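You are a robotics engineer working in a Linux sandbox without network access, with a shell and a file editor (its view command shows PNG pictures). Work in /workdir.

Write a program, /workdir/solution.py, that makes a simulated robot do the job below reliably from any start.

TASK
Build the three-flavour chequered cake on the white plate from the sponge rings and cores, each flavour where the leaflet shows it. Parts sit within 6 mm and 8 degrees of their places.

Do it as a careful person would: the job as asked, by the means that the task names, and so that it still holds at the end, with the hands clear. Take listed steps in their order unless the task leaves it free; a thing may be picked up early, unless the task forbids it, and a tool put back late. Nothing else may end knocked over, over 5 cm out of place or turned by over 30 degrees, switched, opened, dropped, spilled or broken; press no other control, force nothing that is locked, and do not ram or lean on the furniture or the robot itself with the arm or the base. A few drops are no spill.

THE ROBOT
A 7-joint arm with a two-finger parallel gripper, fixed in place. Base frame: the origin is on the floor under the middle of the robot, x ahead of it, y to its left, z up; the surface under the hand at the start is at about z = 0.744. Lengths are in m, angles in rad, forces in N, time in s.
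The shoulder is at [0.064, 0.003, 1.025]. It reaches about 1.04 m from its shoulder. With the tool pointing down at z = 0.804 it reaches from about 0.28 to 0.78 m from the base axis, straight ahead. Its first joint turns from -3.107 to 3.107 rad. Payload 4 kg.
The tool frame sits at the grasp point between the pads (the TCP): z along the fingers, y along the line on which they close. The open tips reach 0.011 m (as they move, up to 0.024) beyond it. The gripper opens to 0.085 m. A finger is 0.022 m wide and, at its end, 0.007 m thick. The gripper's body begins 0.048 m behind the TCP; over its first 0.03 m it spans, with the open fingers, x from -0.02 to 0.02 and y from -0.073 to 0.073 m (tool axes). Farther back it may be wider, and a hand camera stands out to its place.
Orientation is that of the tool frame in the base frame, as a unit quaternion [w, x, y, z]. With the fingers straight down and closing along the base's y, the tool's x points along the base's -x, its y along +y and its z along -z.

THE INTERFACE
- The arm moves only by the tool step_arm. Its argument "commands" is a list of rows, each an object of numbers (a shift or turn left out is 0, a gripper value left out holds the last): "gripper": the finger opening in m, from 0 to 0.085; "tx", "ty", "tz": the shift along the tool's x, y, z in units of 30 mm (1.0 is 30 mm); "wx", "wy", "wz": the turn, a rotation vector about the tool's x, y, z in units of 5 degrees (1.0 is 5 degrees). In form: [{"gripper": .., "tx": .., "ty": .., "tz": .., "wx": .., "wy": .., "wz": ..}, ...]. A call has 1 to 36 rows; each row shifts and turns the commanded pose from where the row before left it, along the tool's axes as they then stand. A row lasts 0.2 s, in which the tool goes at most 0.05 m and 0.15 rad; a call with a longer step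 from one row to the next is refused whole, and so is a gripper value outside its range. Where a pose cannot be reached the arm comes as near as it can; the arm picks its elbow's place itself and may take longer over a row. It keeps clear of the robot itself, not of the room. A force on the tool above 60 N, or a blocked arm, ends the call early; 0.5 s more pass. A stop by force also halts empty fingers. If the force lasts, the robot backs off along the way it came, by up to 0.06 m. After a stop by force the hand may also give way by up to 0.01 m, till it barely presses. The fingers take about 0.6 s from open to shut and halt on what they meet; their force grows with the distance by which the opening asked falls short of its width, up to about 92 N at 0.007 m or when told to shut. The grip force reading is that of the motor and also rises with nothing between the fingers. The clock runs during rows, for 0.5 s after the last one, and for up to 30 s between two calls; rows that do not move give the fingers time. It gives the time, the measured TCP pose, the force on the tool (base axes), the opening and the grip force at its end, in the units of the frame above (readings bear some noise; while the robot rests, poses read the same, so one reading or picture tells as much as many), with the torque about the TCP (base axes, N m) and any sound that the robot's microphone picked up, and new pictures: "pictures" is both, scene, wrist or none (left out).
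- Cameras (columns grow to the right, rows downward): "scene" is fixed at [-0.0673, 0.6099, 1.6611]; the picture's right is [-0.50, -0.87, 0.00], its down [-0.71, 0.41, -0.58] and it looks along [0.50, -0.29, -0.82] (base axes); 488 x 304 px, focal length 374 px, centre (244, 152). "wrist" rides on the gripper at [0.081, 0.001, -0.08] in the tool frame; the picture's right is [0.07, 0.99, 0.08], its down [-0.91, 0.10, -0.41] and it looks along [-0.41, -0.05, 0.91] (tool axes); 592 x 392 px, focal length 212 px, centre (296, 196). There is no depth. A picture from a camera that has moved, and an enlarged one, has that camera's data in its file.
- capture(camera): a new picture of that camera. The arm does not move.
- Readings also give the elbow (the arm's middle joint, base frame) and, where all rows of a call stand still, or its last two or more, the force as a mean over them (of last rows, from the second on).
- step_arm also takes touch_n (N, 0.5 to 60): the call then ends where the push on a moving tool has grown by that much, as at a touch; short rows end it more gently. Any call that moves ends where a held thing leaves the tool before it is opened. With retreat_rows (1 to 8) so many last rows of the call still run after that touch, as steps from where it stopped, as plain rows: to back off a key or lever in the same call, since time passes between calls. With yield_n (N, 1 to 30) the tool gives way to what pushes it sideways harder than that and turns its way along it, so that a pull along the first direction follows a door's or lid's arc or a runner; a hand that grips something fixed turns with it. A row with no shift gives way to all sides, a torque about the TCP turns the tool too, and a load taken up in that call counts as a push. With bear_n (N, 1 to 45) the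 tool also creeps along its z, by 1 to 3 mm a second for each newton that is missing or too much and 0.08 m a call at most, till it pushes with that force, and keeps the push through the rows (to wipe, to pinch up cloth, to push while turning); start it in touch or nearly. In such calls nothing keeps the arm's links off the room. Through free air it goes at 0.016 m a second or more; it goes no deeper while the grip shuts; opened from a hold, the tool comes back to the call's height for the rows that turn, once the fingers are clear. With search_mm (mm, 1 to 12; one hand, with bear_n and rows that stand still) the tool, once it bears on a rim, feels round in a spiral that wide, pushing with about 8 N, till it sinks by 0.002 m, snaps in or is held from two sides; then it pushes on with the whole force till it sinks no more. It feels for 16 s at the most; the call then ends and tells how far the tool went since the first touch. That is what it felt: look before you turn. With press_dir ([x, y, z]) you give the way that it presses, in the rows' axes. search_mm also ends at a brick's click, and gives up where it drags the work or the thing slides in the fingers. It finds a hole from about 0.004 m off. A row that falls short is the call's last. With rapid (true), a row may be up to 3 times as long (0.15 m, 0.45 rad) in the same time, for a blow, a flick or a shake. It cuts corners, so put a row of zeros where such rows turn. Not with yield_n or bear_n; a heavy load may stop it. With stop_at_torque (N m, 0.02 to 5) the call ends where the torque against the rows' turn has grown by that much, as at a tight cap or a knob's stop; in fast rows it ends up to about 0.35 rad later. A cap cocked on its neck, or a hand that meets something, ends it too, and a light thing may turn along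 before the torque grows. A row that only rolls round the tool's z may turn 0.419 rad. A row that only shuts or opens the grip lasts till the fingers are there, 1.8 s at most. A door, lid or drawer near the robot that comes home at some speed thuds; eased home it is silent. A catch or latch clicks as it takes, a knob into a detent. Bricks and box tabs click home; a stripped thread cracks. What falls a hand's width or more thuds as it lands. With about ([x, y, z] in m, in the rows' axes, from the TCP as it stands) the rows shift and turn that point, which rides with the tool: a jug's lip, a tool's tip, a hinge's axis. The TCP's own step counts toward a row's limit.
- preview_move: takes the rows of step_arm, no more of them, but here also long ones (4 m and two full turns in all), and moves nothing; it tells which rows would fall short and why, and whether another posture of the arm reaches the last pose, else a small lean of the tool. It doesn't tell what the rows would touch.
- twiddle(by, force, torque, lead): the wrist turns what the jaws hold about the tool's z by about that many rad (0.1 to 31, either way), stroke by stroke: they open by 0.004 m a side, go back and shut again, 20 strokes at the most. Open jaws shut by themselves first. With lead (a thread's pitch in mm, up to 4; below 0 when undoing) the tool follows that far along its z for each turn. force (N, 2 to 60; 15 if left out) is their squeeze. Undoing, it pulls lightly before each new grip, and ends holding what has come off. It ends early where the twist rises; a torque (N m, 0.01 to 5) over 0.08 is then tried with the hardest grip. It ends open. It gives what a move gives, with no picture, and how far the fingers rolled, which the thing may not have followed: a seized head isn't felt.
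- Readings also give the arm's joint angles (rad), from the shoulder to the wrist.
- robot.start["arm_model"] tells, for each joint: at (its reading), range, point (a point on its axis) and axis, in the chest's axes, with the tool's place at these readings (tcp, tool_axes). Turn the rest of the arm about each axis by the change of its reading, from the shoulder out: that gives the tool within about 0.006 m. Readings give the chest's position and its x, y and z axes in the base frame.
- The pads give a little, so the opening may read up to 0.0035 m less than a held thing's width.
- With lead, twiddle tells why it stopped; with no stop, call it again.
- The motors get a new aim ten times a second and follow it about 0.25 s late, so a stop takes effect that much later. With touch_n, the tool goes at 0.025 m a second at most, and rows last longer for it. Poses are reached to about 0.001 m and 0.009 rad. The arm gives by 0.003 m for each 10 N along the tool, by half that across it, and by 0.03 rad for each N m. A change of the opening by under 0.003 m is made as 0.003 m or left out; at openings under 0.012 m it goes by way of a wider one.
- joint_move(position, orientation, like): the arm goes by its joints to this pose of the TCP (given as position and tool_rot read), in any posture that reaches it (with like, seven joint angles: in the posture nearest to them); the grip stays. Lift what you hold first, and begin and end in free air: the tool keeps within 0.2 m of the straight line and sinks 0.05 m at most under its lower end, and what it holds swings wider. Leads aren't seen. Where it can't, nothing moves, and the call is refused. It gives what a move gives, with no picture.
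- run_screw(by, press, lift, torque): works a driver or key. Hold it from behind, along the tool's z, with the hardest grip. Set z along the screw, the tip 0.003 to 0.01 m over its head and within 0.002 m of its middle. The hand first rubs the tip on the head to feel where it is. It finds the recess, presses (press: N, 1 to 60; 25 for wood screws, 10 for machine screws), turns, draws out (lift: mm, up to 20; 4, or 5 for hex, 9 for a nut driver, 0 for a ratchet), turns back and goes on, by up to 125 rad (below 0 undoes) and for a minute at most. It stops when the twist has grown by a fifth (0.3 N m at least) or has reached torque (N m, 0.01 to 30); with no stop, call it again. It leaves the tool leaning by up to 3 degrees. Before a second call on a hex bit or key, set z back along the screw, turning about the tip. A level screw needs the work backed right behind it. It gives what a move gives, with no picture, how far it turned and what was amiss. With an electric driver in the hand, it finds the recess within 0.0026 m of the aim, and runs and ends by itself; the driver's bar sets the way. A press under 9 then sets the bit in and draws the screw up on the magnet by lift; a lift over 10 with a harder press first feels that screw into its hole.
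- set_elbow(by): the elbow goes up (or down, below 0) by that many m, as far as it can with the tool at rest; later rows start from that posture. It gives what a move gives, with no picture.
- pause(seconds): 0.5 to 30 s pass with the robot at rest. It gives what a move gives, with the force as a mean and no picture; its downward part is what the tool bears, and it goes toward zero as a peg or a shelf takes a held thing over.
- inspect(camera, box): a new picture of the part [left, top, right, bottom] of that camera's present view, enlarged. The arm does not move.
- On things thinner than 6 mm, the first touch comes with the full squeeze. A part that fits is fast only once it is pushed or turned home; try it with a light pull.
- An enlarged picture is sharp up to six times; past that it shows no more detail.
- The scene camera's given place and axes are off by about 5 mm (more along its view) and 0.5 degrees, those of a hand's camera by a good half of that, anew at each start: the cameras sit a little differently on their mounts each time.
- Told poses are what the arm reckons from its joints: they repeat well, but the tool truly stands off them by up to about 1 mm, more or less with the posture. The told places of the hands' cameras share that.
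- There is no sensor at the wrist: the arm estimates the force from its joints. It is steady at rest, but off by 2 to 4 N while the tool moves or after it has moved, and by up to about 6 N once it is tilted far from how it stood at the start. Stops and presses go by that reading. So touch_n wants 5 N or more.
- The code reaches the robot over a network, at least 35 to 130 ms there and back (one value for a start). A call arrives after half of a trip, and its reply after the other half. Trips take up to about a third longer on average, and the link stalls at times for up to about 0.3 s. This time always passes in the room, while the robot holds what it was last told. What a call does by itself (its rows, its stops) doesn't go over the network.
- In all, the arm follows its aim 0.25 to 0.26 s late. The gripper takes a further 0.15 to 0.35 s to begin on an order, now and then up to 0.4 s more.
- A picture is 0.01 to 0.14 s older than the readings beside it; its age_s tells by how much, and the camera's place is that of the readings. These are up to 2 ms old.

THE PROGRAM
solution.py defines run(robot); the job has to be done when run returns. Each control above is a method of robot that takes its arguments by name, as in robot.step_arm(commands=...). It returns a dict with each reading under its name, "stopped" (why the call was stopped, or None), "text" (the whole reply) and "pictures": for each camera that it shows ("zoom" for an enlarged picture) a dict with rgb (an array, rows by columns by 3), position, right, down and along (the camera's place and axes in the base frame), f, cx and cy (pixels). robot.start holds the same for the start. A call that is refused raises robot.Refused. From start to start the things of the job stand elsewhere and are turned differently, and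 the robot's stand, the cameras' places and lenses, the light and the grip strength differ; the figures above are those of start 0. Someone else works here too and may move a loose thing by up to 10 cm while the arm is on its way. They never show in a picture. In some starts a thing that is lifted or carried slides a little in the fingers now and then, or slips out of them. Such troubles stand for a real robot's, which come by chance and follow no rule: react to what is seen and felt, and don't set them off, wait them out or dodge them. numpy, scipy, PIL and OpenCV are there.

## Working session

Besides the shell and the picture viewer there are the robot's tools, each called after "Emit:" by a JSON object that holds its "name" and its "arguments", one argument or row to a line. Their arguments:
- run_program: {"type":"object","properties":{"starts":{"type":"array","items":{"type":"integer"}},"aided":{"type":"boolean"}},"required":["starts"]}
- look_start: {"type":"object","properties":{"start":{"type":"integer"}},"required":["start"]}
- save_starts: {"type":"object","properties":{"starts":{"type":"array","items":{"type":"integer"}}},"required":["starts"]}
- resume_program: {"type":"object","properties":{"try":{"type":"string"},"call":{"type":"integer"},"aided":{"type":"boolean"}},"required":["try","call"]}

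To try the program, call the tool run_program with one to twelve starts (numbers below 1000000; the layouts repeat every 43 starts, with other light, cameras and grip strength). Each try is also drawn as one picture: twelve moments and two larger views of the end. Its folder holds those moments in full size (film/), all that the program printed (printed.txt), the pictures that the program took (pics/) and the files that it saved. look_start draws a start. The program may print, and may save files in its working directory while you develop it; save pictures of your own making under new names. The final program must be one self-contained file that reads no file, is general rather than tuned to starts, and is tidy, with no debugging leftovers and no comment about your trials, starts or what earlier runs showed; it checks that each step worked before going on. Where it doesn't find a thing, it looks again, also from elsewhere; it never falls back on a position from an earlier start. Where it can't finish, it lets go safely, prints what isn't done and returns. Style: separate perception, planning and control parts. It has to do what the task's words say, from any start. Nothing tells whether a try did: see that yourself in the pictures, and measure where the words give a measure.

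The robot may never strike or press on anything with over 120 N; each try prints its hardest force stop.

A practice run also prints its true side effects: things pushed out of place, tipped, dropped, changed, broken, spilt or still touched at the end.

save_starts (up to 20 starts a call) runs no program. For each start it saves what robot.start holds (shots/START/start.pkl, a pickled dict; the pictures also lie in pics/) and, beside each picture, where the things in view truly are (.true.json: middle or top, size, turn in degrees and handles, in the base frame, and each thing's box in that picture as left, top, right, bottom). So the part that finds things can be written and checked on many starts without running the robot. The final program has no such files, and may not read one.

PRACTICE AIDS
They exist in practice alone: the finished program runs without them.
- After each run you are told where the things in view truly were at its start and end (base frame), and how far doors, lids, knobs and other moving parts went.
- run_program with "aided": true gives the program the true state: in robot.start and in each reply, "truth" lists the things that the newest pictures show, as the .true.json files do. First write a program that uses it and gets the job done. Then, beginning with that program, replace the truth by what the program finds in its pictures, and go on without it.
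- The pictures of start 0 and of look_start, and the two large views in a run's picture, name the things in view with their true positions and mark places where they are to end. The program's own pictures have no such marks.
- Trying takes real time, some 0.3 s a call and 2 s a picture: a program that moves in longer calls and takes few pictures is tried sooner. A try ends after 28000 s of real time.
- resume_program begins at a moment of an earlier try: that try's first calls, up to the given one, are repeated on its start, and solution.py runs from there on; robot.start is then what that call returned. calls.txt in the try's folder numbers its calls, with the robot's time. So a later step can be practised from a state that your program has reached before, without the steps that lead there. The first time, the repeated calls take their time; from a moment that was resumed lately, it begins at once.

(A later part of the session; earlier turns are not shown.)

```bash
cd /workdir && sed -n 420,880p solution.py
```

```text
class RoundnessMap:
    """The edges of a view, laid onto a level plane, in which circles can be looked for."""

    def __init__(self, view, z):
        xs, ys = (np.arange(low, high, MAP_CELL) for low, high in WORK_AREA.T)
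        self.points = np.dstack(np.broadcast_arrays(xs[:, None], ys, z))
        pixels = view.project(self.points)
        colours = cv2.GaussianBlur(view.sample(pixels), (0, 0), 1.0) + 12
        brightness = np.linalg.norm(colours, axis=2, keepdims=True)
        hue = colours / brightness
        dx, dy = ((change - 0.65 * hue * (change * hue).sum(2, keepdims=True)) / brightness
                  for change in np.gradient(colours, axis=(0, 1)))
        tensor = np.dstack([(dx * dx - dy * dy).sum(2), (2 * dx * dy).sum(2),
                            (dx * dx + dy * dy).sum(2)])
        tensor = cv2.GaussianBlur(tensor, (0, 0), 1.0) * view.shows(pixels)[..., None]
        self.directions = tensor[..., :2] / (tensor[..., 2:] + (0.6 * CLEAR_EDGE) ** 2)

    def centres(self, radii, count):
        """The likeliest middles of concentric circles with these radii."""
        size = int(max(radii) / MAP_CELL) + 4
        x, y = np.mgrid[-size:size + 1, -size:size + 1] * MAP_CELL
        band = sum(np.exp(-0.5 * ((np.hypot(x, y) - r) / MAP_CELL) ** 2) for r in radii if r)
        kernel = band / band.sum() * np.exp(2j * np.arctan2(y, x))
        score = (cv2.filter2D(self.directions[..., 0], -1, kernel.real)
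                 + cv2.filter2D(self.directions[..., 1], -1, kernel.imag))
        peaks = (score == cv2.dilate(score, np.ones((9, 9)))) & (score > 0.12)
        return self.points[peaks][np.argsort(-score[peaks])[:count]]


def share_shown(view, body):
    return view.shows(view.project(outline(body, view.eye)[0])).mean()


def face_pixels(view, body, shares=(0.3, 0.5, 0.7)):
    """Visible pixels round the near face, at shares of the way from its inner to its outer edge."""
    frame = facing_frame(body, view.eye)
    radii = body.hole + np.array(shares) * (body.radius - body.hole)
    pixels = view.project(np.vstack([circle(body, frame, radius, 1) for radius in radii]))
    return pixels[view.shows(pixels)]


def colours_at(view, pixels):
    return view.sample(pixels[None])[0] if len(pixels) else np.zeros((0, 3))


def face_colours(views, body):
    return np.vstack([colours_at(view, face_pixels(view, body)) for view in views])


def stands_out(view, body):
    """Whether the body's face is smooth and of another colour than what lies around it."""
    face, around = face_pixels(view, body), face_pixels(view, body, (1.4, 1.7))
    if min(len(face), len(around)) < 30:
        return False
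    inside, outside = (np.median(colours_at(view, pixels), axis=0) + 12
                       for pixels in (face, around))
    grain = np.hypot(*((colours_at(view, face + step) - colours_at(view, face - step)).sum(1)
                       for step in np.eye(2)))
    ratio = np.log(inside / outside)
    contrast = np.hypot(ratio.std(), ratio.mean() / 3)
    return np.median(grain) < 0.1 * inside.sum() and contrast > 0.02


def measure(views, guess, others=(), reach=8, rise=0.01, tilt=0.3):
    """Fits a body to those of the views that show it, and notes its colour."""
    views = [view for view in views if share_shown(view, guess) > 0.25]
    if not views:
        return replace(guess, support=0.0)
    # A wide search can mistake a wall's upper edge for its lower one, so the tilt comes last.
    slid = fit(views, guess, others, (reach, 5, 3), rise, NO_TILT)
    body = fit(views, slid, others, (3, 2, 2), rise, tilt)
    if body.support < 0.75 and tilt > 0.1:
        body = best_supported([body, fit(views, guess, others, (reach, 6, 4, 3, 2), rise, tilt)])
    colours = face_colours(views, body)
    if not len(colours):
        return replace(guess, support=0.0)
    return replace(body, axis=body.axis * np.copysign(1, body.axis[2]),
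                   colour=np.median(colours, axis=0))


def steadied(body, axis):
    """The body with the expected axis, unless the measured one differs by more than noise."""
    askew = np.linalg.norm(np.cross(body.axis, axis)) * body.radius > 0.0025
    return body if askew else replace(body, axis=axis)


def best_supported(bodies):
    return max(bodies, key=lambda body: body.support, default=None)


def tipped_guesses(body):
    """The ways in which a part may lean on an edge or lie on its side."""
    tilts = {"large ring": (0.2,), "small ring": (0.35,), "core": (0.6, np.pi / 2)}[body.kind]
    return [replace(body, axis=turn(tilt * level_direction(heading)) @ UP)
            for tilt in tilts for heading in np.linspace(0, 2 * np.pi, 7, endpoint=False)]


def find_plate(view, rim_level):
    """The white plate in one view, with the scale that fits it, or None."""
    chart = RoundnessMap(view, rim_level)
    plates = [measure([view], Body("plate", centre, scale), tilt=0.01)
              for scale in np.arange(0.88, 1.13, 0.04)
              for centre in chart.centres([SHAPES["plate"][0] * scale], 3)]
    plate = best_supported(plate for plate in plates
                           if plate.support > WELL_SUPPORTED and is_white(view, plate))
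    if plate is None:
        return None
    stretch = (rim_level - view.eye[2]) / (plate.centre[2] - view.eye[2])
    return replace(plate, centre=view.eye + stretch * (plate.centre - view.eye),
                   scale=stretch * plate.scale)


def is_white(view, plate):
    """Goes by the rim, which stays in sight when something lies on the plate."""
    colours = colours_at(view, face_pixels(view, plate, (0.85, 0.9, 0.95)))
    pale = (colours.min(1) > 0.38 * colours.max(1)) & (colours.max(1) > 100)
    return pale.sum() > 0.5 * max(len(pale), 20)


def clashes(body, other):
    """Whether a find is only another reading of a known body, or of that body's hole."""
    if body.radius > 0.8 * other.hole and np.linalg.norm(body.centre - other.centre) < 0.014:
        return True
    frame = facing_frame(body, body.centre + body.axis)
    inside = circle(body, frame, (body.radius + body.hole) / 2, 0)
    return other.distance(inside).min() < 0.004


# Hue in degrees and the logarithm of the brightness, each with its spread.
FLAVOUR_LOOKS = {"cocoa": (34, 7, -0.85, 0.22), "lemon": (51, 7, -0.1, 0.16),
                 "cherry": (8, 9, -0.14, 0.18)}
WORST_MISFIT = 25.0


def flavour_misfit(colours, flavour):
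    """How unlike the flavour a colour, or each of several colours, looks."""
    hsv = cv2.cvtColor(np.float32(colours).reshape(1, -1, 3) / 255, cv2.COLOR_RGB2HSV)
    hue, _, value = hsv.reshape(colours.shape).T
    usual_hue, hue_spread, usual_light, light_spread = FLAVOUR_LOOKS[flavour]
    return ((((hue - usual_hue + 180) % 360 - 180) / hue_spread) ** 2
            + ((np.log(value + 1e-3) - usual_light) / light_spread) ** 2)


def name_parts(bodies, names):
    """Matches bodies with names, each a kind and a flavour; some may stay without a match."""
    misfit = np.full((len(names), len(bodies)), WORST_MISFIT)
    for (i, (kind, flavour)), (j, body) in product(enumerate(names), enumerate(bodies)):
        if body.kind == kind:
            doubt = 50 * max(0.0, 0.8 - body.support)
            misfit[i, j] = min(WORST_MISFIT, flavour_misfit(body.colour, flavour) + doubt)
    return {names[i]: replace(bodies[j], flavour=names[i][1])
            for i, j in zip(*linear_sum_assignment(misfit)) if misfit[i, j] < WORST_MISFIT}


def could_be(body, names):
    return any(body.kind == kind and flavour_misfit(body.colour, flavour) < 2 * WORST_MISFIT
               for kind, flavour in names)


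def shows_its_flavour(views, body):
    """Whether most of the body's face looks more like its own flavour than like another."""
    colours = face_colours(views, body)
    nearest = np.argmin([flavour_misfit(colours, flavour) for flavour in FLAVOURS], axis=0)
    return np.mean(nearest == FLAVOURS.index(body.flavour)) > 0.7


def recognised(body):
    return body.support > WELL_SUPPORTED and could_be(body, [body.name])


def find_parts(views, names, top_level, scale, known, is_possible):
    """Looks for the named parts besides the known bodies, at places that `is_possible` allows.

    A find has to show in at least two of the views. Gives the parts found, by their names.
    """
    found = []

    def is_open(body):
        return is_possible(body.centre) and not any(clashes(body, other) for other in known + found)

    def claim(bodies, least):
        for body in sorted(bodies, key=lambda b: -b.support - 0.2 * bool(b.hole)):
            if (body.support > least and is_open(body)
                    and -0.04 < body.centre[2] - top_level < 0.025
                    and sum(stands_out(view, body) for view in views) > 1):
                found.append(body)
        return name_parts(found, names)

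    sightings = []
    for view in views:
        chart = RoundnessMap(view, top_level)
        for kind in sorted({kind for kind, _ in names}):
            radius, hole, height = np.array(SHAPES[kind]) * scale
            guesses = [Body(kind, centre - UP * height / 2, scale)
                       for centre in chart.centres([radius, hole], 10 if hole else 50)]
            sightings += [(view, guess, measure([view], guess)) for guess in guesses
                          if is_open(guess) and stands_out(view, guess)]
    flat = [measure(views, body, known) for *_, body in sightings if body.support > 0.4]
    named = claim(flat, 0.7)

    missing = [name for name in names if name not in named]
    tipped = [best_supported(measure([view], lean) for lean in tipped_guesses(guess))
              for view, guess, body in sightings
              if body.support > 0.25 and is_open(guess) and could_be(body, missing)]
    tipped = sorted(filter(is_open, tipped), key=lambda body: -body.support)[:5 * len(missing)]
    tipped = [measure(views, lean, known) for body in tipped
              if body.support > WELL_SUPPORTED for lean in [body] + tipped_guesses(body)]
    return claim(flat + tipped, 0.55)


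def find_again(views, part, others=()):
    """A part at or close by its known pose, or None."""
    best = measure(views, part, others)
    if best.support < 0.75:
        shifts = 0.008 * np.vstack([np.eye(3), -np.eye(3)])
        guesses = tipped_guesses(part) + [part.shifted(shift) for shift in shifts]
        other = best_supported(measure(views, guess, others, reach=12) for guess in guesses)
        if other.support > best.support + 0.08:
            best = other
    return best if recognised(best) and any(stands_out(view, best) for view in views) else None


def keeps_its_place(view, core):
    """Whether a held core lies as expected; pinched, it looks a little farther off than it is."""
    found = measure([view], core, reach=5, tilt=NO_TILT)
    sight, shift = unit(core.centre - view.eye), found.centre - core.centre
    return (recognised(found) and np.linalg.norm(np.cross(shift, sight)) < 0.002
            and -0.003 < shift @ sight < 0.006)


def looks_empty(views, ring):
    """Whether the foot of the ring's inner wall shows, which a part in its hole would hide."""
    strengths = []
    for view in views:
        edges = find_edges(view, ring, 3)
        x, y, z = (edges.points - ring.centre).T
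        strengths += list(edges.weights[(z < 0) & (np.hypot(x, y) < ring.hole + 0.003)])
    return not strengths or np.percentile(strengths, 30) > 0.55


def find_at_seat(views, seat, stack):
    """The part that belongs in this seat, if it lies in it or sticks in its mouth; else None."""
    if seat.kind != "large ring" and looks_empty(views, stack[-1]):
        return None
    guesses = [seat.shifted(UP * rise) for rise in np.arange(0, 0.03, 0.006)]
    part = best_supported(measure(views, guess, stack, tilt=NO_TILT) for guess in guesses)
    tipped = best_supported(measure(views, lean, stack, reach=12)
                            for guess in guesses[1:4] for lean in [guess] + tipped_guesses(guess))
    if tipped.support > part.support + 0.15:
        part = tipped
    is_there = (part.support > (WELL_SUPPORTED if part.hole else 0.4)
                and part.centre[2] > seat.centre[2] - part.height / 3
                and shows_its_flavour(views, part))
    return part if is_there else None


def find_slide(views, bodies):
    """How far some bodies have slid, as one, within a finger's width of their known place."""
    starts = [np.zeros(3)] + [0.008 * level_direction(heading) for heading in ROUND[::10]]
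    shift, support = max((fit_stack(views, bodies, start) for start in starts),
                         key=lambda found: found[1])
    return shift * (support > 0.45)


def find_stack(views, bodies):
    """How far the plate, with what is on it, stands from its known place; None if not seen."""
    def confirmed(shift, support):
        if len(bodies) > 1:
            return support > 0.45
        return support > 0.5 and any(is_white(view, bodies[0].shifted(shift)) for view in views)

    shift, support = fit_stack(views, bodies, np.zeros(3))
    if confirmed(shift, support):
        return shift
    top = [body for body in bodies if body.kind in ("plate", "large ring")][-1]
    chart = RoundnessMap(views[-1], top.centre[2] + top.height / 2)
    fits = [fit_stack(views, bodies, (centre - top.centre) * [1, 1, 0])
            for centre in chart.centres([top.radius, top.hole], 12)
            if level_distance(centre, top.centre) < 0.22]
    fits = [found for found in fits if confirmed(*found)
            and find_edges(views[-1], bodies[0].shifted(found[0]), 3,
                           [body.shifted(found[0]) for body in bodies[1:]]).support > 0.4]
    return max(fits, key=lambda found: found[1])[0] if fits else None


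class Board(NamedTuple):
    """The work board: the middle of its top, the heading of its short side, and half its size."""
    middle: np.ndarray
    heading: float
    half: np.ndarray

    @property
    def axes(self):
        return np.array([level_direction(self.heading), level_direction(self.heading + np.pi / 2)])

    def inset(self, points):
        """How far inside the board's edges points lie, seen from above."""
        return (self.half - np.abs((points - self.middle) @ self.axes.T)).min(-1)

    def distance(self, points):
        """The distance of points from the board and from the counter under it."""
        over = points[..., 2] - self.middle[2]
        return np.minimum(np.maximum(over, -self.inset(points) - 0.002), over + BOARD_THICKNESS)


def find_board(views, plate, bodies):
    """Finds the board's four edges, where the colourful wood meets the grey counter."""
    origin = plate.centre - UP * RIM_OVER_BOARD * plate.scale
    cell = 0.002
    depths, widths = np.arange(-0.4, 0.3, cell), np.arange(-0.56, 0.56, cell)
    grid = np.dstack(np.meshgrid(depths, widths, indexing="ij"))
    points = origin + grid @ np.eye(2, 3)
    total, count = np.zeros((2,) + points.shape[:2])
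    for view in views:
        pixels = view.project(points)
        colours = cv2.GaussianBlur(view.sample(pixels), (0, 0), 1.0) + 5
        shown = view.without(bodies).shows(pixels)
        total += shown * (1 - colours.min(2) / colours.max(2))
        count += shown
    saturation = np.where(count > 0, total / np.maximum(count, 1), np.nan)

    def edge_pair(rises, places, shortest, longest):
        apart = places - places[:, None]
        possible = (apart > shortest) & (apart < longest) & (places * places[:, None] < 0)
        score = np.where(possible, rises[:, None] - rises, -np.inf)
        first, last = np.unravel_index(np.argmax(score), score.shape)
        return score[first, last], first, last

    boards = []
    for heading in np.radians(np.arange(-28, 28.1, 0.5)):
        turned = (grid @ turn(-UP * heading)[:2, :2] - grid[0, 0]) / cell
        chart = cv2.remap(saturation, turned[..., ::-1].astype(np.float32), None, cv2.INTER_LINEAR,
                          borderValue=np.nan)
        rises = np.nansum(np.gradient(chart, axis=0)[:, np.abs(widths) < 0.36], axis=1)
        long_score, near, far = edge_pair(rises, depths, 0.25, 0.35)
        rises = np.nansum(np.gradient(chart, axis=1)[near:far], axis=0)
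        short_score, right, left = edge_pair(rises, widths, 0.65, 0.86)
        low, high = grid[near, right], grid[far, left]
        middle = origin + turn(UP * heading) @ np.r_[(low + high) / 2, 0]
        boards.append((long_score + short_score, Board(middle, heading, (high - low) / 2)))
    return max(boards, key=lambda found: found[0])[1]


# ---- Reading the leaflet --------------------------------------------------------------

SHEET_WIDTH, SHEET_HEIGHT, SHEET_SLOPE = 0.42, 0.302, np.radians(61)
SHEET_CELL = 0.002
PANEL_WIDTH, PANEL_HEIGHT = 0.1005, 0.087
PANELS_CORNER = (0.009, 0.030)
# Steps 2 to 10 each draw the part to add in full colour over the faded cake so far:
# how far under the panel's top its middle lies, its half width and its half height.
STEP_DRAWINGS = [(0.045, 0.029, 0.022), (0.041, 0.021, 0.018), (0.045, 0.012, 0.012),
                 (0.044, 0.025, 0.020), (0.040, 0.018, 0.016), (0.047, 0.012, 0.012),
                 (0.042, 0.023, 0.018), (0.038, 0.016, 0.014), (0.047, 0.012, 0.012)]


class Sheet(NamedTuple):
    """The leaflet's printed face: its top left corner, and the way that it leans back."""
    corner: np.ndarray
    heading: float
    match: float = 0.0

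    @property
    def axes(self):
        """Rows: to the right, down the sheet, and into it."""
        right = level_direction(self.heading - np.pi / 2)
        down = -level_direction(self.heading) * np.cos(SHEET_SLOPE) - UP * np.sin(SHEET_SLOPE)
        return np.array([right, down, np.cross(right, down)])

    @property
    def middle(self):
        return self.points(np.array([SHEET_WIDTH, SHEET_HEIGHT]) / 2)

    def points(self, spots):
        return self.corner + spots @ self.axes[:2]

    def distance(self, points):
        """The distance of points from the sheet and from its stand behind it."""
        half = np.array([SHEET_WIDTH, SHEET_HEIGHT, 0.17]) / 2
        beyond = np.abs((points - self.corner) @ self.axes.T - half) - half
        return np.linalg.norm(np.maximum(beyond, 0), axis=-1) + np.minimum(beyond.max(-1), 0)


def panel_spot(panel, right, down):
    """The spot on the sheet that lies so far from the middle of a panel's upper edge."""
    row, column = divmod(panel, 4)
    return np.add(PANELS_CORNER, ((column + 0.5) * PANEL_WIDTH + right, row * PANEL_HEIGHT + down))


def sheet_template():
    """Where the sheet bears ink, whatever the flavours are."""
    ink = np.zeros((round(SHEET_HEIGHT / SHEET_CELL), round(SHEET_WIDTH / SHEET_CELL)), np.float32)

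    def blot(spot, half_width, half_height, depth):
        size = (2 * half_width / SHEET_CELL, 2 * half_height / SHEET_CELL)
        cv2.ellipse(ink, (tuple(spot / SHEET_CELL), size, 0), depth, -1)

    for step, (down, half_width, half_height) in enumerate(STEP_DRAWINGS):
        panel, kind = step + 1, KINDS[step % 3]
        cake = (0.062, 0.039, 0.028) if kind == "core" else (0.056, 0.026, 0.023)
        blot(panel_spot(panel, 0, cake[0]), *cake[1:], 0.45 if step else 0.0)
        blot(panel_spot(panel, 0, down), half_width, half_height, 0.85)
        if kind == "large ring":
            blot(panel_spot(panel, 0, down), 0.63 * half_width, 0.42 * half_height, 0.2)
        blot(panel_spot(panel, 0.0395, 0.009), 0.008, 0.007, 0.7)
        blot(panel_spot(panel, -0.045, 0.009), 0.004, 0.008, 0.6)
    blot(panel_spot(10, 0, 0.043), 0.035, 0.036, 0.85)
    blot(panel_spot(11, 0, 0.050), 0.028, 0.028, 0.85)
    ink[4:11, 7:107] = 0.4  # the title
    return cv2.GaussianBlur(ink, (0, 0), 1.0)


def match_sheet(view, template, middle, heading, margin):
    """The best place for the sheet in the plane through `middle`, up to `margin` to a side."""
    plane = Sheet(middle, heading)
    half_width, half_height = SHEET_WIDTH / 2 + margin, SHEET_HEIGHT / 2 + 0.02
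    spots = np.dstack(np.meshgrid(np.arange(-half_width, half_width, SHEET_CELL),
                                  np.arange(-half_height, half_height, SHEET_CELL)))
    blue = cv2.GaussianBlur(view.sample(view.project(plane.points(spots)))[..., 2], (0, 0), 1.0)
    paper = cv2.blur(cv2.morphologyEx(blue, cv2.MORPH_CLOSE, np.ones((41, 41))), (9, 9))
    scores = cv2.matchTemplate(1 - (blue + 5) / (paper + 5), template, cv2.TM_CCOEFF_NORMED)
    _, match, _, (column, row) = cv2.minMaxLoc(scores)
    return Sheet(plane.points(spots[row, column]), heading, match)


def find_sheet(view, plate, counter_level):
    """The leaflet, which stands on the counter somewhere behind the plate, or None."""
    template = sheet_template()
    middle = np.r_[plate.centre[:2] + [0.26, 0],
                   counter_level + SHEET_HEIGHT / 2 * np.sin(SHEET_SLOPE)]
    heading = 0.0
    for count, depth_step, heading_step, margin in ((6, 0.03, 0.09, 0.32), (2, 0.01, 0.035, 0.03),
                                                    (2, 0.004, 0.015, 0.02)):
        steps = range(-count, count + 1)
        sheet = max((match_sheet(view, template, middle + [i * depth_step, 0, 0],
                                 heading + j * heading_step, margin)
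                     for i, j in product(steps, steps)), key=lambda found: found.match)
        middle, heading = sheet.middle, sheet.heading
    return sheet if sheet.match > 0.65 else None


def read_recipe(view, sheet):
    """The kind and flavour of each of the nine steps, or None where the colours are unclear."""
    colours = []
    for step, (down, half_width, half_height) in enumerate(STEP_DRAWINGS):
        spots = panel_spot(step + 1, 0, down) + 0.78 * np.c_[half_width * COS, half_height * SIN]
        pixels = view.project(sheet.points(spots))
        if view.shows(pixels).mean() < 0.7:
            return None
        colours.append(np.median(colours_at(view, pixels[view.shows(pixels)]), axis=0) + 1)
    red, green, _ = np.transpose(colours)
    yellowness = green / red
    by_red = np.argsort(red)
    by_hue = sorted(by_red[3:], key=lambda step: yellowness[step])
    if (red[by_red[3]] < 1.15 * red[by_red[2]]
            or yellowness[by_hue[3]] < 1.1 * yellowness[by_hue[2]]):
        return None
    recipe = [(KINDS[step % 3],
               "cocoa" if step in by_red[:3] else "cherry" if step in by_hue[:3] else "lemon")
```

```bash
cd /workdir && sed -n 880,1290p solution.py
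```

```text
               "cocoa" if step in by_red[:3] else "cherry" if step in by_hue[:3] else "lemon")
              for step in range(len(STEP_DRAWINGS))]
    return recipe if len(set(recipe)) == len(recipe) else None


# ---- Keeping track of the things ------------------------------------------------------

SEAT_TOLERANCE = 0.004
LAYER_TOLERANCE = 0.003  # tighter, as the play of the inner parts adds to it


class Scene:
    """Where the things were last seen."""

    def __init__(self, plate):
        self.plate = plate
        self.cake = []    # the parts that sit in their places, in the recipe's order
        self.loose = {}   # the parts that lie about, by their names
        self.board = None
        self.sheet = None

    @property
    def stack(self):
        return [self.plate] + self.cake

    @property
    def top_layer(self):
        return self.cake[(len(self.cake) - 1) // len(KINDS) * len(KINDS):]

    @property
    def layer_offset(self):
        """How far the top layer lies off the plate's middle."""
        return ((self.top_layer or [self.plate])[0].centre - self.plate.centre) * [1, 1, 0]

    @property
    def is_centred(self):
        return np.linalg.norm(self.layer_offset) < LAYER_TOLERANCE

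    @property
    def board_level(self):
        return self.plate.centre[2] - RIM_OVER_BOARD * self.plate.scale

    def bodies(self, but=None):
        return self.stack + [part for name, part in self.loose.items() if name != but]

    def obstacles(self, but=None):
        return self.bodies(but) + [thing for thing in (self.board, self.sheet) if thing]

    def seat(self, part):
        """The next part as it is to sit: over the plate's middle, or in the ring around it."""
        if part.kind != "large ring":
            return replace(part, centre=self.cake[-1].centre, axis=UP)
        if self.cake:
            z = self.cake[-len(KINDS)].centre[2] + part.height
        else:
            z = self.plate.centre[2] - RIM_OVER_PLATE_FLOOR * part.scale + part.height / 2
        return replace(part, centre=np.r_[self.plate.centre[:2], z], axis=UP)

    def is_seated(self, part):
        seat = self.seat(part)
        unevenness = max(abs(part.centre[2] - seat.centre[2]), part.tilt * part.radius)
        return (level_distance(part.centre, seat.centre) < SEAT_TOLERANCE
                and unevenness < 1.25 * SEAT_TOLERANCE)

    def is_halfway_in(self, part):
        seat = self.seat(part)
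        return (part.kind == "core" and part.tilt < 0.3
                and level_distance(part.centre, seat.centre) < SEAT_TOLERANCE
                and part.centre[2] - seat.centre[2] < 0.55 * part.height)

    def follow_stack(self, views):
        """Notes where the plate and the cake stand now; False where they are not seen."""
        shift = find_stack(views, self.stack)
        if shift is not None:
            self.plate, *self.cake = (body.shifted(shift) for body in self.stack)
        return shift is not None

    def follow_layers(self, views):
        """Measures the top layer and what is under it separately, as it can slide on its own."""
        split = len(self.stack) - len(self.top_layer)
        lower, upper = self.stack[:split], self.stack[split:]
        stack = []
        for bodies, cover in ((lower, upper), (upper, []))[:1 + bool(upper)]:
            shift = find_slide([view.without(cover) for view in views], bodies)
            stack += [body.shifted(shift) for body in bodies]
        self.plate, *self.cake = stack

    def follow_parts(self, views, names):
        """Measures these loose parts anew, and forgets those that are no longer there."""
        for name in names:
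            part = find_again(views, self.loose.pop(name), self.bodies())
            if part:
                self.loose[name] = part

    def add_parts(self, views, names, resting_level):
        """Looks for these parts on and round the board, lying at about that level."""
        def is_possible(point):
            return (level_distance(point, self.plate.centre) < 0.65
                    and (self.board is None or self.board.inset(point) > -0.25)
                    and (self.sheet is None or self.sheet.distance(point) > 0.012))

        scale = self.plate.scale
        top_level = resting_level + SHAPES["core"][2] * scale
        self.loose.update(find_parts(views, names, top_level, scale, self.bodies(), is_possible))


# ======================================================================================
# Planning
# ======================================================================================

SHOULDER = np.array([0.06, 0.0, 1.025])
WRIST_BEHIND_TCP = 0.3095
WRIST_RANGE = (0.28, 0.72)  # from the shoulder
WIDEST_TWIST = 2.4
CAMERA_ON_TOOL = np.array([0.081, 0.0, -0.08])
SHUT, PRESSING_OPENING, WIDE_OPEN = 0.002, 0.012, 0.085
FINGER_HALF_WIDTH = 0.011
HOVER = 0.02  # room under the fingertips or the held part for the last look
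LIFT = 0.05
LONGEST_SLIDE = 0.018  # how far a core may be left to slide down its hole


# ---- The arm's reach and the hand's room ----------------------------------------------

def bearing(point):
    return float(np.arctan2(point[1] - SHOULDER[1], point[0] - SHOULDER[0]))


def hand_axes(heading, pitch=0.0):
    """Fingers down and the camera toward `heading`; a pitch swings the fingers that way."""
    return turn(UP * heading) @ np.diag([1.0, -1.0, -1.0]) @ turn([0.0, pitch, 0.0])


def lean_and_twist(pose):
    """The rotation vector by which the tool leans, and its heading against the arm's bearing."""
    lean = swing(-UP, pose.axes[:, 2])
    x, y, _ = turn(-UP * bearing(pose.position)) @ turn(-lean) @ pose.axes[:, 0]
    return lean, float(np.arctan2(y, x))


def coordinates(pose):
    """Position, lean and heading: between two such sets the wrist never winds past its stop."""
    lean, twist = lean_and_twist(pose)
    return np.r_[pose.position, lean, bearing(pose.position) + twist]


def between(start, goal, shares):
    first, last = coordinates(start), coordinates(goal)
    return [Pose(c[:3], turn(c[3:6]) @ hand_axes(c[6]))
            for c in first + np.outer(shares, last - first)]


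def wrist_offset(pose):
    return pose.position - WRIST_BEHIND_TCP * pose.axes[:, 2] - SHOULDER


def within_reach(pose):
    """The nearest pose with the same axes that the arm reaches."""
    wrist = wrist_offset(pose)
    return pose.shifted(unit(wrist) * np.clip(np.linalg.norm(wrist), *WRIST_RANGE) - wrist)


def strain(poses):
    """How awkward some poses with the same axes are for the arm; infinite out of its reach."""
    lean, twist = lean_and_twist(poses[0])
    lengths = [np.linalg.norm(wrist_offset(pose)) for pose in poses]
    if (abs(twist) > WIDEST_TWIST or np.linalg.norm(lean) > 1.0
            or min(lengths) < WRIST_RANGE[0] or max(lengths) > WRIST_RANGE[1]):
        return np.inf
    return 0.15 * twist ** 2 + 0.7 * lean @ lean + 60 * max(0.0, max(lengths) - 0.66) ** 2


def cut_points(cuts):
    """Points round cuts through the hand, each given by its half length, half width and z."""
    return np.array([(i * x, j * y, z) for x, y, z in cuts for i in (-1, 0, 1) for j in (-1, 1)])


def finger_points(opening):
    pad, tip = opening / 2, tip_length(opening)
    return cut_points((FINGER_HALF_WIDTH, pad + out, tip - back)
                      for out, back in ((0, 0), (0.007, 0), (0.014, 0.012), (0.014, 0.025)))


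def hand_points(opening, held=None):
    """Points on the hand, its camera and the held part, in the tool's frame."""
    linkage = (0.02, opening / 2 + 0.031, tip_length(opening) - 0.038)
    body = [(0.02, 0.073, -0.06), (0.04, 0.04, -0.07), (0.055, 0.055, -0.18), (0.06, 0.06, -0.3)]
    camera = list(product((0.06, 0.125), (-0.08, -0.03, 0.03, 0.08), (-0.06, -0.12)))
    points = [finger_points(opening), cut_points([linkage] + body), camera]
    if held:
        points.append(circle(held, facing_frame(held, -UP), held.radius, -1)[::3])
    return np.vstack(points)


def clearance(poses, points, obstacles):
    swept = np.vstack([pose.to_base(points) for pose in poses])
    return min((thing.distance(swept).min() for thing in obstacles), default=np.inf)


def cheapest(options, obstacles):
    """The plan with the least cost and risk, and that sum; None where all of them collide.

    Each option is a cost, the poses to pass, the points that have to stay clear, and a plan.
    """
    best, least = None, np.inf
    for cost, poses, points, plan in sorted(options, key=lambda option: option[0]):
        if cost >= least:
            break
        room = clearance(poses, points, obstacles)
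        cost += (max(0.0, 0.007 - room) / 0.004) ** 2
        if room > 0.0005 and cost < least:
            best, least = plan, cost
    return best, least


def plan_route(start, goal, points, obstacles):
    """The lowest chain of poses to the goal that keeps the points clear of the obstacles."""
    wanted = min(0.015, clearance([start, goal], points, obstacles) - 0.002)
    routes = []
    for rise, back, share in product((0.0, 0.02, 0.05, 0.09), (0.0, 0.08), (0.5, 0.25, 0.0)):
        level = max(start.position[2], goal.position[2]) + rise
        route = [within_reach(via.shifted([-back, 0.0, level - via.position[2]]))
                 for via in between(start, goal, sorted({share, 1 - share}))] + [goal]
        swept = [pose for leg in zip([start] + route, route)
                 for pose in between(*leg, np.linspace(0, 1, 16))]
        routes.append((clearance(swept, points, obstacles), route))
        if routes[-1][0] >= wanted:
            break
    return max(routes, key=lambda found: found[0])[1]


# ---- Viewpoints -----------------------------------------------------------------------

HOME = Pose(np.array([0.52, 0.05, 1.15]), hand_axes(0.0, 0.3))


def viewpoint(target, distance, slant=0.0, twist=0.0, aside=0.0):
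    """The pose in which the camera sees a target over the fingers, `slant` off the vertical."""
    heading = bearing(target) + twist
    axes = hand_axes(heading, slant + 0.2)
    eye = target - distance * hand_axes(heading, slant)[:, 2] + aside * axes[:, 1]
    return within_reach(Pose(eye - axes @ CAMERA_ON_TOOL, axes))


def overviews(middle, variation):
    targets = [middle + [-0.02, y + 0.06 * variation, 0.0] for y in (0.24, -0.24, 0.0)]
    return [viewpoint(target, 0.41 - 0.08 * abs(variation), 0.15 - 0.12 * variation,
                      -0.8 * bearing(target)) for target in targets]


def calibration_views(plate):
    return [viewpoint(plate.centre - [0.04, 0.0, 0.0], 0.24, slant, twist)
            for slant, twist in ((-0.15, -1.45), (0.62, -1.45), (0.62, 1.45), (-0.15, 1.45))]


def close_views(target, distance, aside, variation):
    return [viewpoint(target, distance, 0.05, 0.5 * variation, side * aside) for side in (-1, 1)]


def lookout(hover, held):
    """The pose over a seat, drawn back where the held part would hide the seat from the camera."""
    ahead = unit(hover.axes[:, 0] * [1, 1, 0])
    sight = hover.axes @ (CAMERA_ON_TOOL - held.centre)
    return hover.shifted(-0.07 * ahead * max(0.0, 0.65 - np.arctan2(sight @ ahead, sight[2])))


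def leaflet_view(plate, variation):
    position = plate.centre + [-0.06, 0.1 * variation, 0.27 + 0.04 * abs(variation)]
    return within_reach(Pose(position, hand_axes(0.0, 1.1 - 0.2 * abs(variation))))


# ---- Grasps ---------------------------------------------------------------------------

class Grip(NamedTuple):
    """The openings with which the fingers reach for a part, hold it and let it go."""
    entry: float
    hold: float
    release: float


def grip_for(part, fingers=None):
    """Sponge dents easily, so rings hang on spread fingers and cores get the lightest pinch."""
    if not part.hole:
        hold = 2 * part.radius - 0.0014
        return Grip(hold + 0.012, hold, hold + 0.008)
    thickness = 0.0197 if part.kind == "large ring" else 0.0166
    if part.kind == "small ring" and fingers is not None:  # aslant they need more room
        thickness += 0.005 * np.linalg.norm(np.cross(fingers, part.axis))
    hold = 2 * np.sqrt(part.hole ** 2 - FINGER_HALF_WIDTH ** 2) - thickness
    return Grip(max(hold - 0.018, SHUT), hold, hold - 0.012)


class Stroke(NamedTuple):
    """A straight move from a pose in free air to the one where the fingers do their work."""
    hover: Pose
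    end: Pose


def grasp_stroke(part, axes):
    """Brings the fingers, with these axes, over the face that is turned to them."""
    fingers = axes[:, 2]
    outward = -part.axis * np.sign(part.axis @ fingers)
    pitch = angle(outward, -fingers)
    depth = 0.66 * part.height - 0.008 * np.sin(pitch) if part.hole else 0.009
    middle = part.centre + outward * (part.height - depth) / 2
    beyond_middle = min(depth / 2 / np.cos(pitch), 0.009)
    end = Pose(middle + fingers * (beyond_middle - tip_length(grip_for(part).hold)), axes)
    way_out = outward if part.hole else -fingers
    return Stroke(end.shifted(way_out * (depth + HOVER + 0.02 * np.sin(pitch))), end)


def plan_placing(held, seat, in_cake, obstacles):
    """The stroke that sets the held part on a seat, or None, and its cost."""
    grip, half = grip_for(held), held.height / 2
    # To spare the arm a flat posture, a part may be set on the board aslant; it then tips level.
    slant = 0.0 if in_cake else max(0.0, held.tilt - 0.8)
    levelled = turn(unit(swing(held.axis, -UP)) * (held.tilt - slant))
    lowest_tip = -((finger_points(grip.release) - held.centre) @ levelled[2]).max()
    lowest_edge = -half * np.cos(slant) - held.radius * np.sin(slant)
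    # Fingers round a core have to stop over the ring; the core slides the rest of the way.
    barrier = half if in_cake and not held.hole else -half
    drop = max(0.0015 - half - lowest_edge, 0.0025 + barrier - lowest_tip)
    if drop > LONGEST_SLIDE:
        return None, np.inf
    options, points = [], hand_points(grip.hold)
    for twist in np.radians(np.arange(-135, 136, 15)):
        axes = hand_axes(bearing(seat.centre) + twist) @ levelled
        seated = Pose(seat.centre - axes @ held.centre, axes)
        stroke = Stroke(seated.shifted(UP * (held.height + HOVER)), seated.shifted(UP * drop))
        options.append((strain(stroke), [stroke.end.shifted(UP * 0.006)], points, stroke))
    return cheapest(options, obstacles)


def plan_grasp(part, seat, obstacles, failed):
    """The tool's axes for a grasp that also suits the seat, unlike the failed ones; or None."""
    steepest, per_pitch = (45, 6.0) if part.hole else (80, 2.0)
    options, points = [], hand_points(grip_for(part).entry)
    for pitch in np.radians(np.arange(-steepest, steepest + 1, 5)):
        held = seat.carried(grasp_stroke(seat, hand_axes(0.0, pitch)).end.inverse())
        # Where this hold doesn't reach the seat, the part has to be set down and taken anew.
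        onward = min(plan_placing(held, seat, True, obstacles)[1], 6.0)
        for side, spin in product((1, -1), np.radians(np.arange(0, 360, 10))):
            axes = turn(swing(UP, side * part.axis)) @ hand_axes(bearing(part.centre) + spin, pitch)
            if axes[2, 2] > -0.5:
                continue
            stroke = grasp_stroke(part, axes)
            cost = (strain([*stroke, stroke.end.shifted(UP * LIFT)]) + onward
                    + per_pitch * pitch ** 2 + axes[2, 1] ** 2
                    + sum(np.exp(2 * (np.trace(axes.T @ other) - 3)) for other in failed))
            options.append((cost, stroke, points, axes))
    return cheapest(options, obstacles)[0]


def plan_press(seat):
    """The stroke with which the fingertips ease a core down into its seat."""
    strokes = []
    for pitch in np.radians(np.arange(0, 40, 5)):
        axes = hand_axes(bearing(seat.centre), pitch)
        tip_edge = axes @ [-FINGER_HALF_WIDTH * np.sign(pitch), 0.0, tip_length(PRESSING_OPENING)]
        end = Pose(seat.centre + UP * (seat.height / 2 + 0.001) - tip_edge, axes)
        strokes.append(Stroke(end.shifted(UP * (seat.height + HOVER)), end))
    return min(strokes, key=strain)


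def plan_nudge(layer, offset, obstacles):
    """The stroke with which the fingertips push a layer back by its offset, or None.

    They push from within where the layer still has a hole, and otherwise from outside.
    """
    outward, ring = unit(offset), layer[-1] if layer[-1].hole else layer[0]
    start = ring.centre if layer[-1].hole else ring.centre + outward * (ring.radius + 0.02)
    options, points = [], hand_points(SHUT)
    for lean, side in product(np.radians(np.arange(0, 45, 5)), (1, -1)):
        axes = (turn(lean * level_direction(bearing(ring.centre) - np.pi / 2))
                @ hand_axes(np.arctan2(side * outward[1], side * outward[0])))
        apart = Pose(start - axes[:, 2] * tip_length(SHUT), axes)
        gap = next(gap for gap in np.arange(0, ring.radius, 0.0005)
                   if clearance([apart.shifted(-gap * outward)], finger_points(SHUT), [ring]) < 0)
        stroke = Stroke(apart, apart.shifted(-gap * outward - offset))
        options.append((strain(stroke), [apart], points, stroke))
    return cheapest(options, obstacles)[0]


def free_seats(part, board, bodies):
    """Places on the board where a part can be set down, the roomiest first."""
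    steps = [np.arange(-half, half, 0.015) for half in board.half]
    points = board.middle + np.array(list(product(*steps))) @ board.axes
    room = np.min([np.linalg.norm((points - body.centre)[:, :2], axis=1) - body.radius - part.radius
                   for body in bodies] + [board.inset(points) - 0.02], axis=0)
    stretch = np.abs(np.linalg.norm((points - SHOULDER)[:, :2], axis=1) - 0.58)
    order = np.argsort(0.1 * stretch - np.minimum(room, 0.035))
    return [replace(part, centre=points[i] + UP * part.height / 2, axis=UP)
            for i in order if room[i] > 0.004]


# ======================================================================================
# Control
# ======================================================================================

ROW_TIME = 0.2
ROW_TURN = 0.13
SHIFT_UNIT, TURN_UNIT = 0.03, np.radians(5)
ELBOW_UP = [0.1, 0.3, 0.0, 1.3, 0.0, 1.2, 0.0]
TOUCH = 6.0


class Setback(Exception):
    """A step has not worked; the job goes on from a new look."""


def row(start, goal):
```

```bash
cd /workdir && sed -n 1290,1730p solution.py
```

```text
def row(start, goal):
    """The row of step_arm that takes the tool from one pose to the next."""
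    shift = (goal.position - start.position) @ start.axes / SHIFT_UNIT
    rotation = turn_vector(start.axes.T @ goal.axes) / TURN_UNIT
    return dict(zip(("tx", "ty", "tz", "wx", "wy", "wz"), map(float, np.r_[shift, rotation])))


def eased(start, goal, speed):
    """A pose for each row of a straight move that starts and ends gently."""
    change = coordinates(goal) - coordinates(start)
    count = 1 + int(np.ceil(max(np.linalg.norm(change[:3]) / (speed * ROW_TIME),
                                (np.linalg.norm(change[3:6]) + abs(change[6])) / ROW_TURN)))
    paces = np.ones(count)
    paces[[0, -1]] = 0.5
    return between(start, goal, np.cumsum(paces) / paces.sum())


class Arm:
    """The arm with its gripper and camera."""

    def __init__(self, robot):
        self.robot = robot
        self.reading = robot.start
        self.aim = self.pose  # rows go on from the commanded pose, not from the measured one
        self.mount_error = np.zeros(6)

    @property
    def pose(self):
        rotation = Rotation.from_quat(np.roll(self.reading["tool_rot"], -1))
        return Pose(np.array(self.reading["position"], float), rotation.as_matrix())

    @property
    def opening(self):
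        return self.reading["gripper_width"]

    @property
    def is_wound_up(self):
        """Whether the elbow has wandered far to one side."""
        return abs(self.reading["joint angles"][2] - ELBOW_UP[2]) > 0.8

    def look(self):
        picture = self.robot.capture(camera="wrist")["pictures"]["wrist"]
        return View(picture, self.pose, self.opening, self.mount_error)

    def unwind(self):
        """Goes to the home pose, in a posture from which all of the board is in easy reach."""
        quaternion = np.roll(Rotation.from_matrix(HOME.axes).as_quat(), 1)
        with suppress(self.robot.Refused):
            self.reading = self.robot.joint_move(position=HOME.position.tolist(),
                                                 orientation=quaternion.tolist(), like=ELBOW_UP)
        self.aim = self.pose

    def move(self, *route, speed=0.2, opening=None, **guard):
        """Moves straight from pose to pose; raises a Setback where it doesn't get there."""
        poses = [self.aim]
        for goal in route:
            poses += eased(poses[-1], goal, speed)
        rows = [row(*pair) for pair in zip(poses, poses[1:])] + [{}]
        if opening is not None:
            rows[0]["gripper"] = float(opening)
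        for first in range(0, len(rows), 36):
            self.reading = self.robot.step_arm(commands=rows[first:first + 36], **guard)
            if self.reading["stopped"] or "out of reach" in self.reading["text"]:
                self.aim = self.pose
                raise Setback(self.reading["stopped"] or "a pose was out of reach")
        # Drawing the noted aim toward the reading lets the next move make up for a lasting error.
        self.aim, = between(poses[-1], self.pose, [0.4])

    def feel_along(self, goal, speed=0.025):
        """Moves slowly, and stops at a touch."""
        self.move(goal, speed=speed, touch_n=TOUCH)

    def set_opening(self, opening):
        """Moves the fingers, and tells whether they went all the way."""
        stopped = self.robot.step_arm(commands=[{"gripper": float(opening)}])["stopped"]
        self.reading = self.robot.pause(seconds=0.5)
        if stopped:
            self.aim = self.pose
        return not stopped

    def take_hold(self, grip):
        """The jaws can't make small steps, so a grip that is cut short starts over."""
        for _ in range(3):
            if self.set_opening(grip.hold):
                return
            self.set_opening(grip.release)
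        raise Setback("the fingers get no hold")


# ======================================================================================
# The job
# ======================================================================================

MOST_SETBACKS = 9  # in a row, before the job is given up
VARIATIONS = (0.0, 0.5, -0.5, 1.0, -1.0)


def title(name):
    kind, flavour = name
    return f"the {flavour} {kind}"


class Job:
    """Decides from what is known what to do next, does it, and checks it."""

    def __init__(self, robot):
        self.arm = Arm(robot)
        self.scene = None
        self.recipe = None
        self.taken = None   # the next part, as it looked where it was last picked up
        self.held = None    # the part in the fingers, in the tool's frame
        self.has_slid = False
        self.setbacks = 0
        self.failed_grasps = []

    @property
    def steps_left(self):
        return self.recipe[len(self.scene.cake):]

    @property
    def variation(self):
        """Moves the viewpoints, so that each new look after a setback is from elsewhere."""
        return VARIATIONS[self.setbacks % len(VARIATIONS)]

    def build(self):
        self.arm.unwind()
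        while self.recipe is None or self.steps_left or not self.scene.is_centred:
            try:
                self.next_step()
            except Setback as setback:
                self.setbacks += 1
                if self.setbacks > MOST_SETBACKS:
                    raise
                print(f"Looking again: {setback}.")
                self.back_off()
                if self.setbacks % 4 == 0 and not self.held:
                    self.go_home()

    def next_step(self):
        if self.scene is None:
            self.survey()
        elif self.recipe is None:
            self.read_leaflet()
        elif self.held:
            self.deliver()
        elif not self.scene.is_centred:
            self.centre_layer()
        elif self.steps_left[0] not in self.scene.loose:
            self.search(self.steps_left[0])
        elif self.scene.is_halfway_in(self.scene.loose[self.steps_left[0]]):
            self.press_home(self.steps_left[0])
        else:
            self.fetch(self.steps_left[0])

    # ---- Moving about and looking -----------------------------------------------------

    def travel(self, goal, opening=None):
        points = hand_points(max(self.arm.opening, opening or 0.0), self.held)
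        obstacles = self.scene.obstacles() if self.scene else []
        self.arm.move(*plan_route(self.arm.aim, goal, points, obstacles),
                      speed=0.15 if self.held else 0.2, opening=opening)

    def go_home(self):
        with suppress(Setback):
            self.travel(HOME)
        self.arm.unwind()

    def back_off(self):
        """Rises straight out of whatever the hand was doing, and sees what it still holds."""
        with suppress(Setback):
            rise = np.clip(HOME.position[2] - 0.15 - self.arm.pose.position[2], 0.0, LIFT)
            self.arm.move(within_reach(self.arm.pose.shifted(UP * rise)), speed=0.06)
        if self.held:
            with suppress(Setback):
                self.check_hold(self.arm.look())

    def look_from(self, poses):
        views = []
        for pose in poses:
            self.travel(pose, None if self.held else WIDE_OPEN)
            view = self.arm.look()
            views.append(self.check_hold(view) if self.held else view)
        return views

    def look_closely(self, target, aside):
        """Two views of a spot, from high enough for the fingers to clear the cake."""
        highest = max(body.centre[2] for body in self.scene.bodies())
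        poses = close_views(target, max(0.2, highest + 0.165 - target[2]), aside, self.variation)
        return self.look_from(sorted(poses, key=lambda pose: level_distance(
            pose.position, self.arm.pose.position)))

    def check_hold(self, view):
        """Measures how the part lies in the fingers, and gives the view of what is behind it."""
        expected = self.held.carried(view.tool)
        if expected.kind == "core" and keeps_its_place(view, expected):
            return view.without([expected])
        part = find_again([view], expected)
        fingers = view.tool.to_base(finger_points(self.arm.opening))
        # From so near, wood grain alone can lend a core's short outline some support.
        if (part is None or part.distance(fingers).min() > 0.003
                or (part.kind == "core" and part.support < 0.65)):
            self.held, self.scene.loose[expected.name] = None, self.taken
            raise Setback(f"{title(expected.name)} is not in the fingers")
        held = steadied(part, expected.axis).carried(view.tool.inverse())
        self.held = replace(held, axis=-held.axis * np.sign(held.axis[2]))
        self.has_slid = part.kind == "core"
        return view.without([part])

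    # ---- Getting to know the scene ----------------------------------------------------

    def survey(self):
        """Finds the plate, the parts and the board, and calibrates the camera on them."""
        home = within_reach(HOME.shifted([0.0, 0.2 * self.variation, 0.0]))
        wide = self.look_from([home])
        plate = find_plate(wide[0], COUNTER_LEVEL + BOARD_THICKNESS + RIM_OVER_BOARD)
        if plate is None:
            raise Setback("the plate is not to be seen")
        wide += self.look_from(overviews(plate.centre - [0.05, 0.0, 0.0], self.variation))
        views = wide + self.look_from(calibration_views(plate))
        correction = calibrate(views, [plate])
        if any(find_edges(view, plate, 3).support < WELL_SUPPORTED
               for view in views if share_shown(view, plate) > 0.5):
            raise Setback("the plate is not where it was")
        scene = Scene(plate)
        scene.add_parts(wide, list(product(KINDS, FLAVOURS)), scene.board_level)
        self.arm.mount_error += correction + calibrate(views, scene.bodies())
        scene.board = find_board(wide, plate, scene.bodies())
        self.scene, self.setbacks = scene, 0

    def read_leaflet(self):
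        scene = self.scene
        view, = self.look_from([leaflet_view(scene.plate, self.variation)])
        self.go_home()
        scene.sheet = find_sheet(view, scene.plate, scene.board_level - BOARD_THICKNESS)
        self.recipe = read_recipe(view, scene.sheet) if scene.sheet else None
        if self.recipe is None:
            raise Setback("the leaflet could not be read")
        self.setbacks = 0

    def look_over_board(self):
        """Brings the places of all things up to date, and gives the views that it took."""
        scene = self.scene
        views = self.look_from(overviews(scene.board.middle, self.variation))
        if not scene.follow_stack(views):
            raise Setback("the plate is not to be seen")
        scene.follow_parts(views, list(scene.loose))
        missing = [name for name in self.steps_left[bool(self.held):] if name not in scene.loose]
        if missing:
            scene.add_parts(views, missing, scene.board_level)
        return views

    def search(self, name):
        """Looks for a lost part: in its seat, about the board, and on top of other things."""
        scene = self.scene
        if self.taken and (self.check_seat() or name in scene.loose):
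            return
        views = self.look_over_board()
        highest = max(body.centre[2] + body.height for body in scene.bodies())
        for level in np.arange(scene.board_level + 0.015, highest, 0.015):
            if name not in scene.loose:
                scene.add_parts(views, [name], level)
        if name not in scene.loose:
            raise Setback(f"{title(name)} is not to be seen")

    # ---- Handling a part --------------------------------------------------------------

    def fetch(self, name):
        scene, arm = self.scene, self.arm
        if arm.is_wound_up:
            self.go_home()
        spot = scene.loose[name].centre
        views = self.look_closely(spot, aside=0.07)
        scene.follow_parts(views, [part.name for part in scene.loose.values()
                                   if level_distance(part.centre, spot) < part.radius + 0.07])
        if name not in scene.loose:
            raise Setback(f"{title(name)} is not where it was")
        part = steadied(scene.loose[name], UP)
        axes = plan_grasp(part, scene.seat(part), scene.obstacles(but=name), self.failed_grasps)
        if axes is None:
            raise Setback(f"the fingers can't get at {title(name)}")
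        self.travel(grasp_stroke(part, axes).hover, grip_for(part).entry)

        last_view, others = arm.look(), scene.bodies(but=name)
        part = measure(views + [last_view], part, others)
        if not recognised(part) or find_edges(last_view, part, 3, others).support < 0.35:
            del scene.loose[name]
            raise Setback(f"{title(name)} is not where it was")
        self.failed_grasps.append(axes)
        self.grasp(steadied(part, UP), axes)
        self.failed_grasps.pop()

    def grasp(self, part, axes):
        arm, stroke = self.arm, grasp_stroke(part, axes)
        arm.move(stroke.hover)
        arm.feel_along(stroke.end)
        arm.take_hold(grip_for(part, fingers=axes[:, 2]))
        self.taken = self.scene.loose.pop(part.name)
        self.held, self.has_slid = part.carried(arm.pose.inverse()), False
        arm.move(stroke.end.shifted(UP * LIFT), speed=0.08)
        self.check_hold(arm.look())

    def deliver(self):
        name = self.held.name
        stroke = self.line_up()
        if stroke is None:
            self.set_down()
            raise Setback(f"{title(name)} needs another grip")
        self.put(stroke)
        if not self.check_seat():
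            raise Setback(f"{title(name)} does not sit in its place")

    def line_up(self):
        """Brings the held part over its seat. Gives the stroke into it; None if there is none."""
        scene = self.scene
        for _ in range(4):
            stroke, _ = plan_placing(self.held, scene.seat(self.held), True, scene.obstacles())
            if stroke is None:
                return None
            self.travel(within_reach(lookout(stroke.hover, self.held)))
            if not scene.follow_stack([self.check_hold(self.arm.look())]):
                self.look_over_board()
                continue
            # One view can't tell well how a core lies that has slid, so a new grip is safer.
            if self.has_slid and self.setbacks < 3:
                return None
            part = self.held.carried(stroke.hover)
            miss = scene.seat(part).centre + UP * (part.height + HOVER) - part.centre
            if np.linalg.norm(miss * [1, 1, 2]) < 0.003 and part.tilt < 0.02:
                return Stroke(*(pose.shifted(miss * [1, 1, 0]) for pose in stroke))
        raise Setback(f"{title(self.held.name)} does not line up with its place")

    def put(self, stroke):
        arm = self.arm
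        arm.move(stroke.hover)
        arm.feel_along(stroke.end)
        self.let_go()

    def let_go(self):
        self.arm.set_opening(grip_for(self.held).release)
        self.held = None
        self.arm.move(within_reach(self.arm.aim.shifted(UP * 0.04)), speed=0.08)

    def set_down(self):
        """Puts the held part on a free spot of the board."""
        scene = self.scene
        for seat in free_seats(self.held, scene.board, scene.bodies()):
            stroke, _ = plan_placing(self.held, seat, False, scene.obstacles())
            if stroke:
                self.travel(stroke.hover)
                self.check_hold(self.arm.look())
                self.put(stroke)
                scene.loose[seat.name] = seat
                return
        raise Setback(f"there is no room to set {title(self.held.name)} down")

    def press_home(self, name):
        """Eases down a core that has stuck on its way into the ring."""
        stroke = plan_press(self.scene.seat(self.scene.loose[name]))
        self.travel(stroke.hover, PRESSING_OPENING)
        self.taken = self.scene.loose.pop(name)
        self.arm.feel_along(stroke.end, speed=0.008)
        self.arm.move(stroke.hover, speed=0.08)
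        if not self.check_seat():
            raise Setback(f"{title(name)} does not sit in its place")

    def centre_layer(self):
        """Pushes the top layer back over the plate's middle."""
        scene, arm = self.scene, self.arm
        stroke = plan_nudge(scene.top_layer, scene.layer_offset, scene.obstacles())
        if stroke:
            above = within_reach(stroke.hover.shifted(UP * LIFT))
            self.travel(above, SHUT)
            arm.feel_along(stroke.hover)
            arm.feel_along(stroke.end, speed=0.01)
            arm.move(stroke.hover, above, speed=0.08)
        self.look_at_cake([])
        if not scene.is_centred:
            raise Setback("the top layer is off the middle")
        self.setbacks = 0

    def look_at_cake(self, newcomers):
        """Measures the plate and the cake anew from two sides, and gives the views."""
        views = self.look_closely((self.scene.stack + newcomers)[-1].centre, aside=0.12)
        uncovered = [view.without(newcomers) for view in views]
        self.scene.follow_stack(uncovered)
        self.scene.follow_layers(uncovered)
        return views

    def check_seat(self):
        """Whether the part that was taken last sits in its place; if so, it joins the cake."""
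        scene = self.scene
        views = self.look_at_cake([scene.seat(self.taken)])
        part = find_at_seat(views, scene.seat(self.taken), scene.stack)
        if part is None:
            return False
        if not scene.is_seated(part):
            scene.loose[part.name] = part
            return False
        scene.cake.append(replace(part, axis=UP) if part.hole else scene.seat(part))
        self.taken, self.setbacks, self.failed_grasps = None, 0, []
        return True

    # ---- Ending -----------------------------------------------------------------------

    def withdraw(self):
        """Lets go of whatever is held, without dropping it, and takes the hand clear."""
        troubles = Setback, self.arm.robot.Refused
        with suppress(*troubles):
            self.back_off()
            if self.held:
                self.set_down()
        if self.held:
            bottom = self.held.carried(self.arm.pose).centre[2] - self.held.height / 2
            with suppress(*troubles):
                self.arm.feel_along(self.arm.pose.shifted(UP * (self.scene.board_level - bottom)))
            with suppress(*troubles):
                self.let_go()
        with suppress(*troubles):
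            self.travel(HOME)

    def report(self):
        if self.recipe is None:
            return "Not done: no part of the cake is built."
        if self.steps_left:
            return f"Not done: the cake lacks {', '.join(map(title, self.steps_left))}."
        if not self.scene.is_centred:
            return "Not done: the top layer lies off the plate's middle."
        return "The cake is built."


def run(robot):
    job = Job(robot)
    try:
        job.build()
    except (Setback, robot.Refused) as reason:
        print(f"Giving up: {reason}.")
    job.withdraw()
    print(job.report())
```

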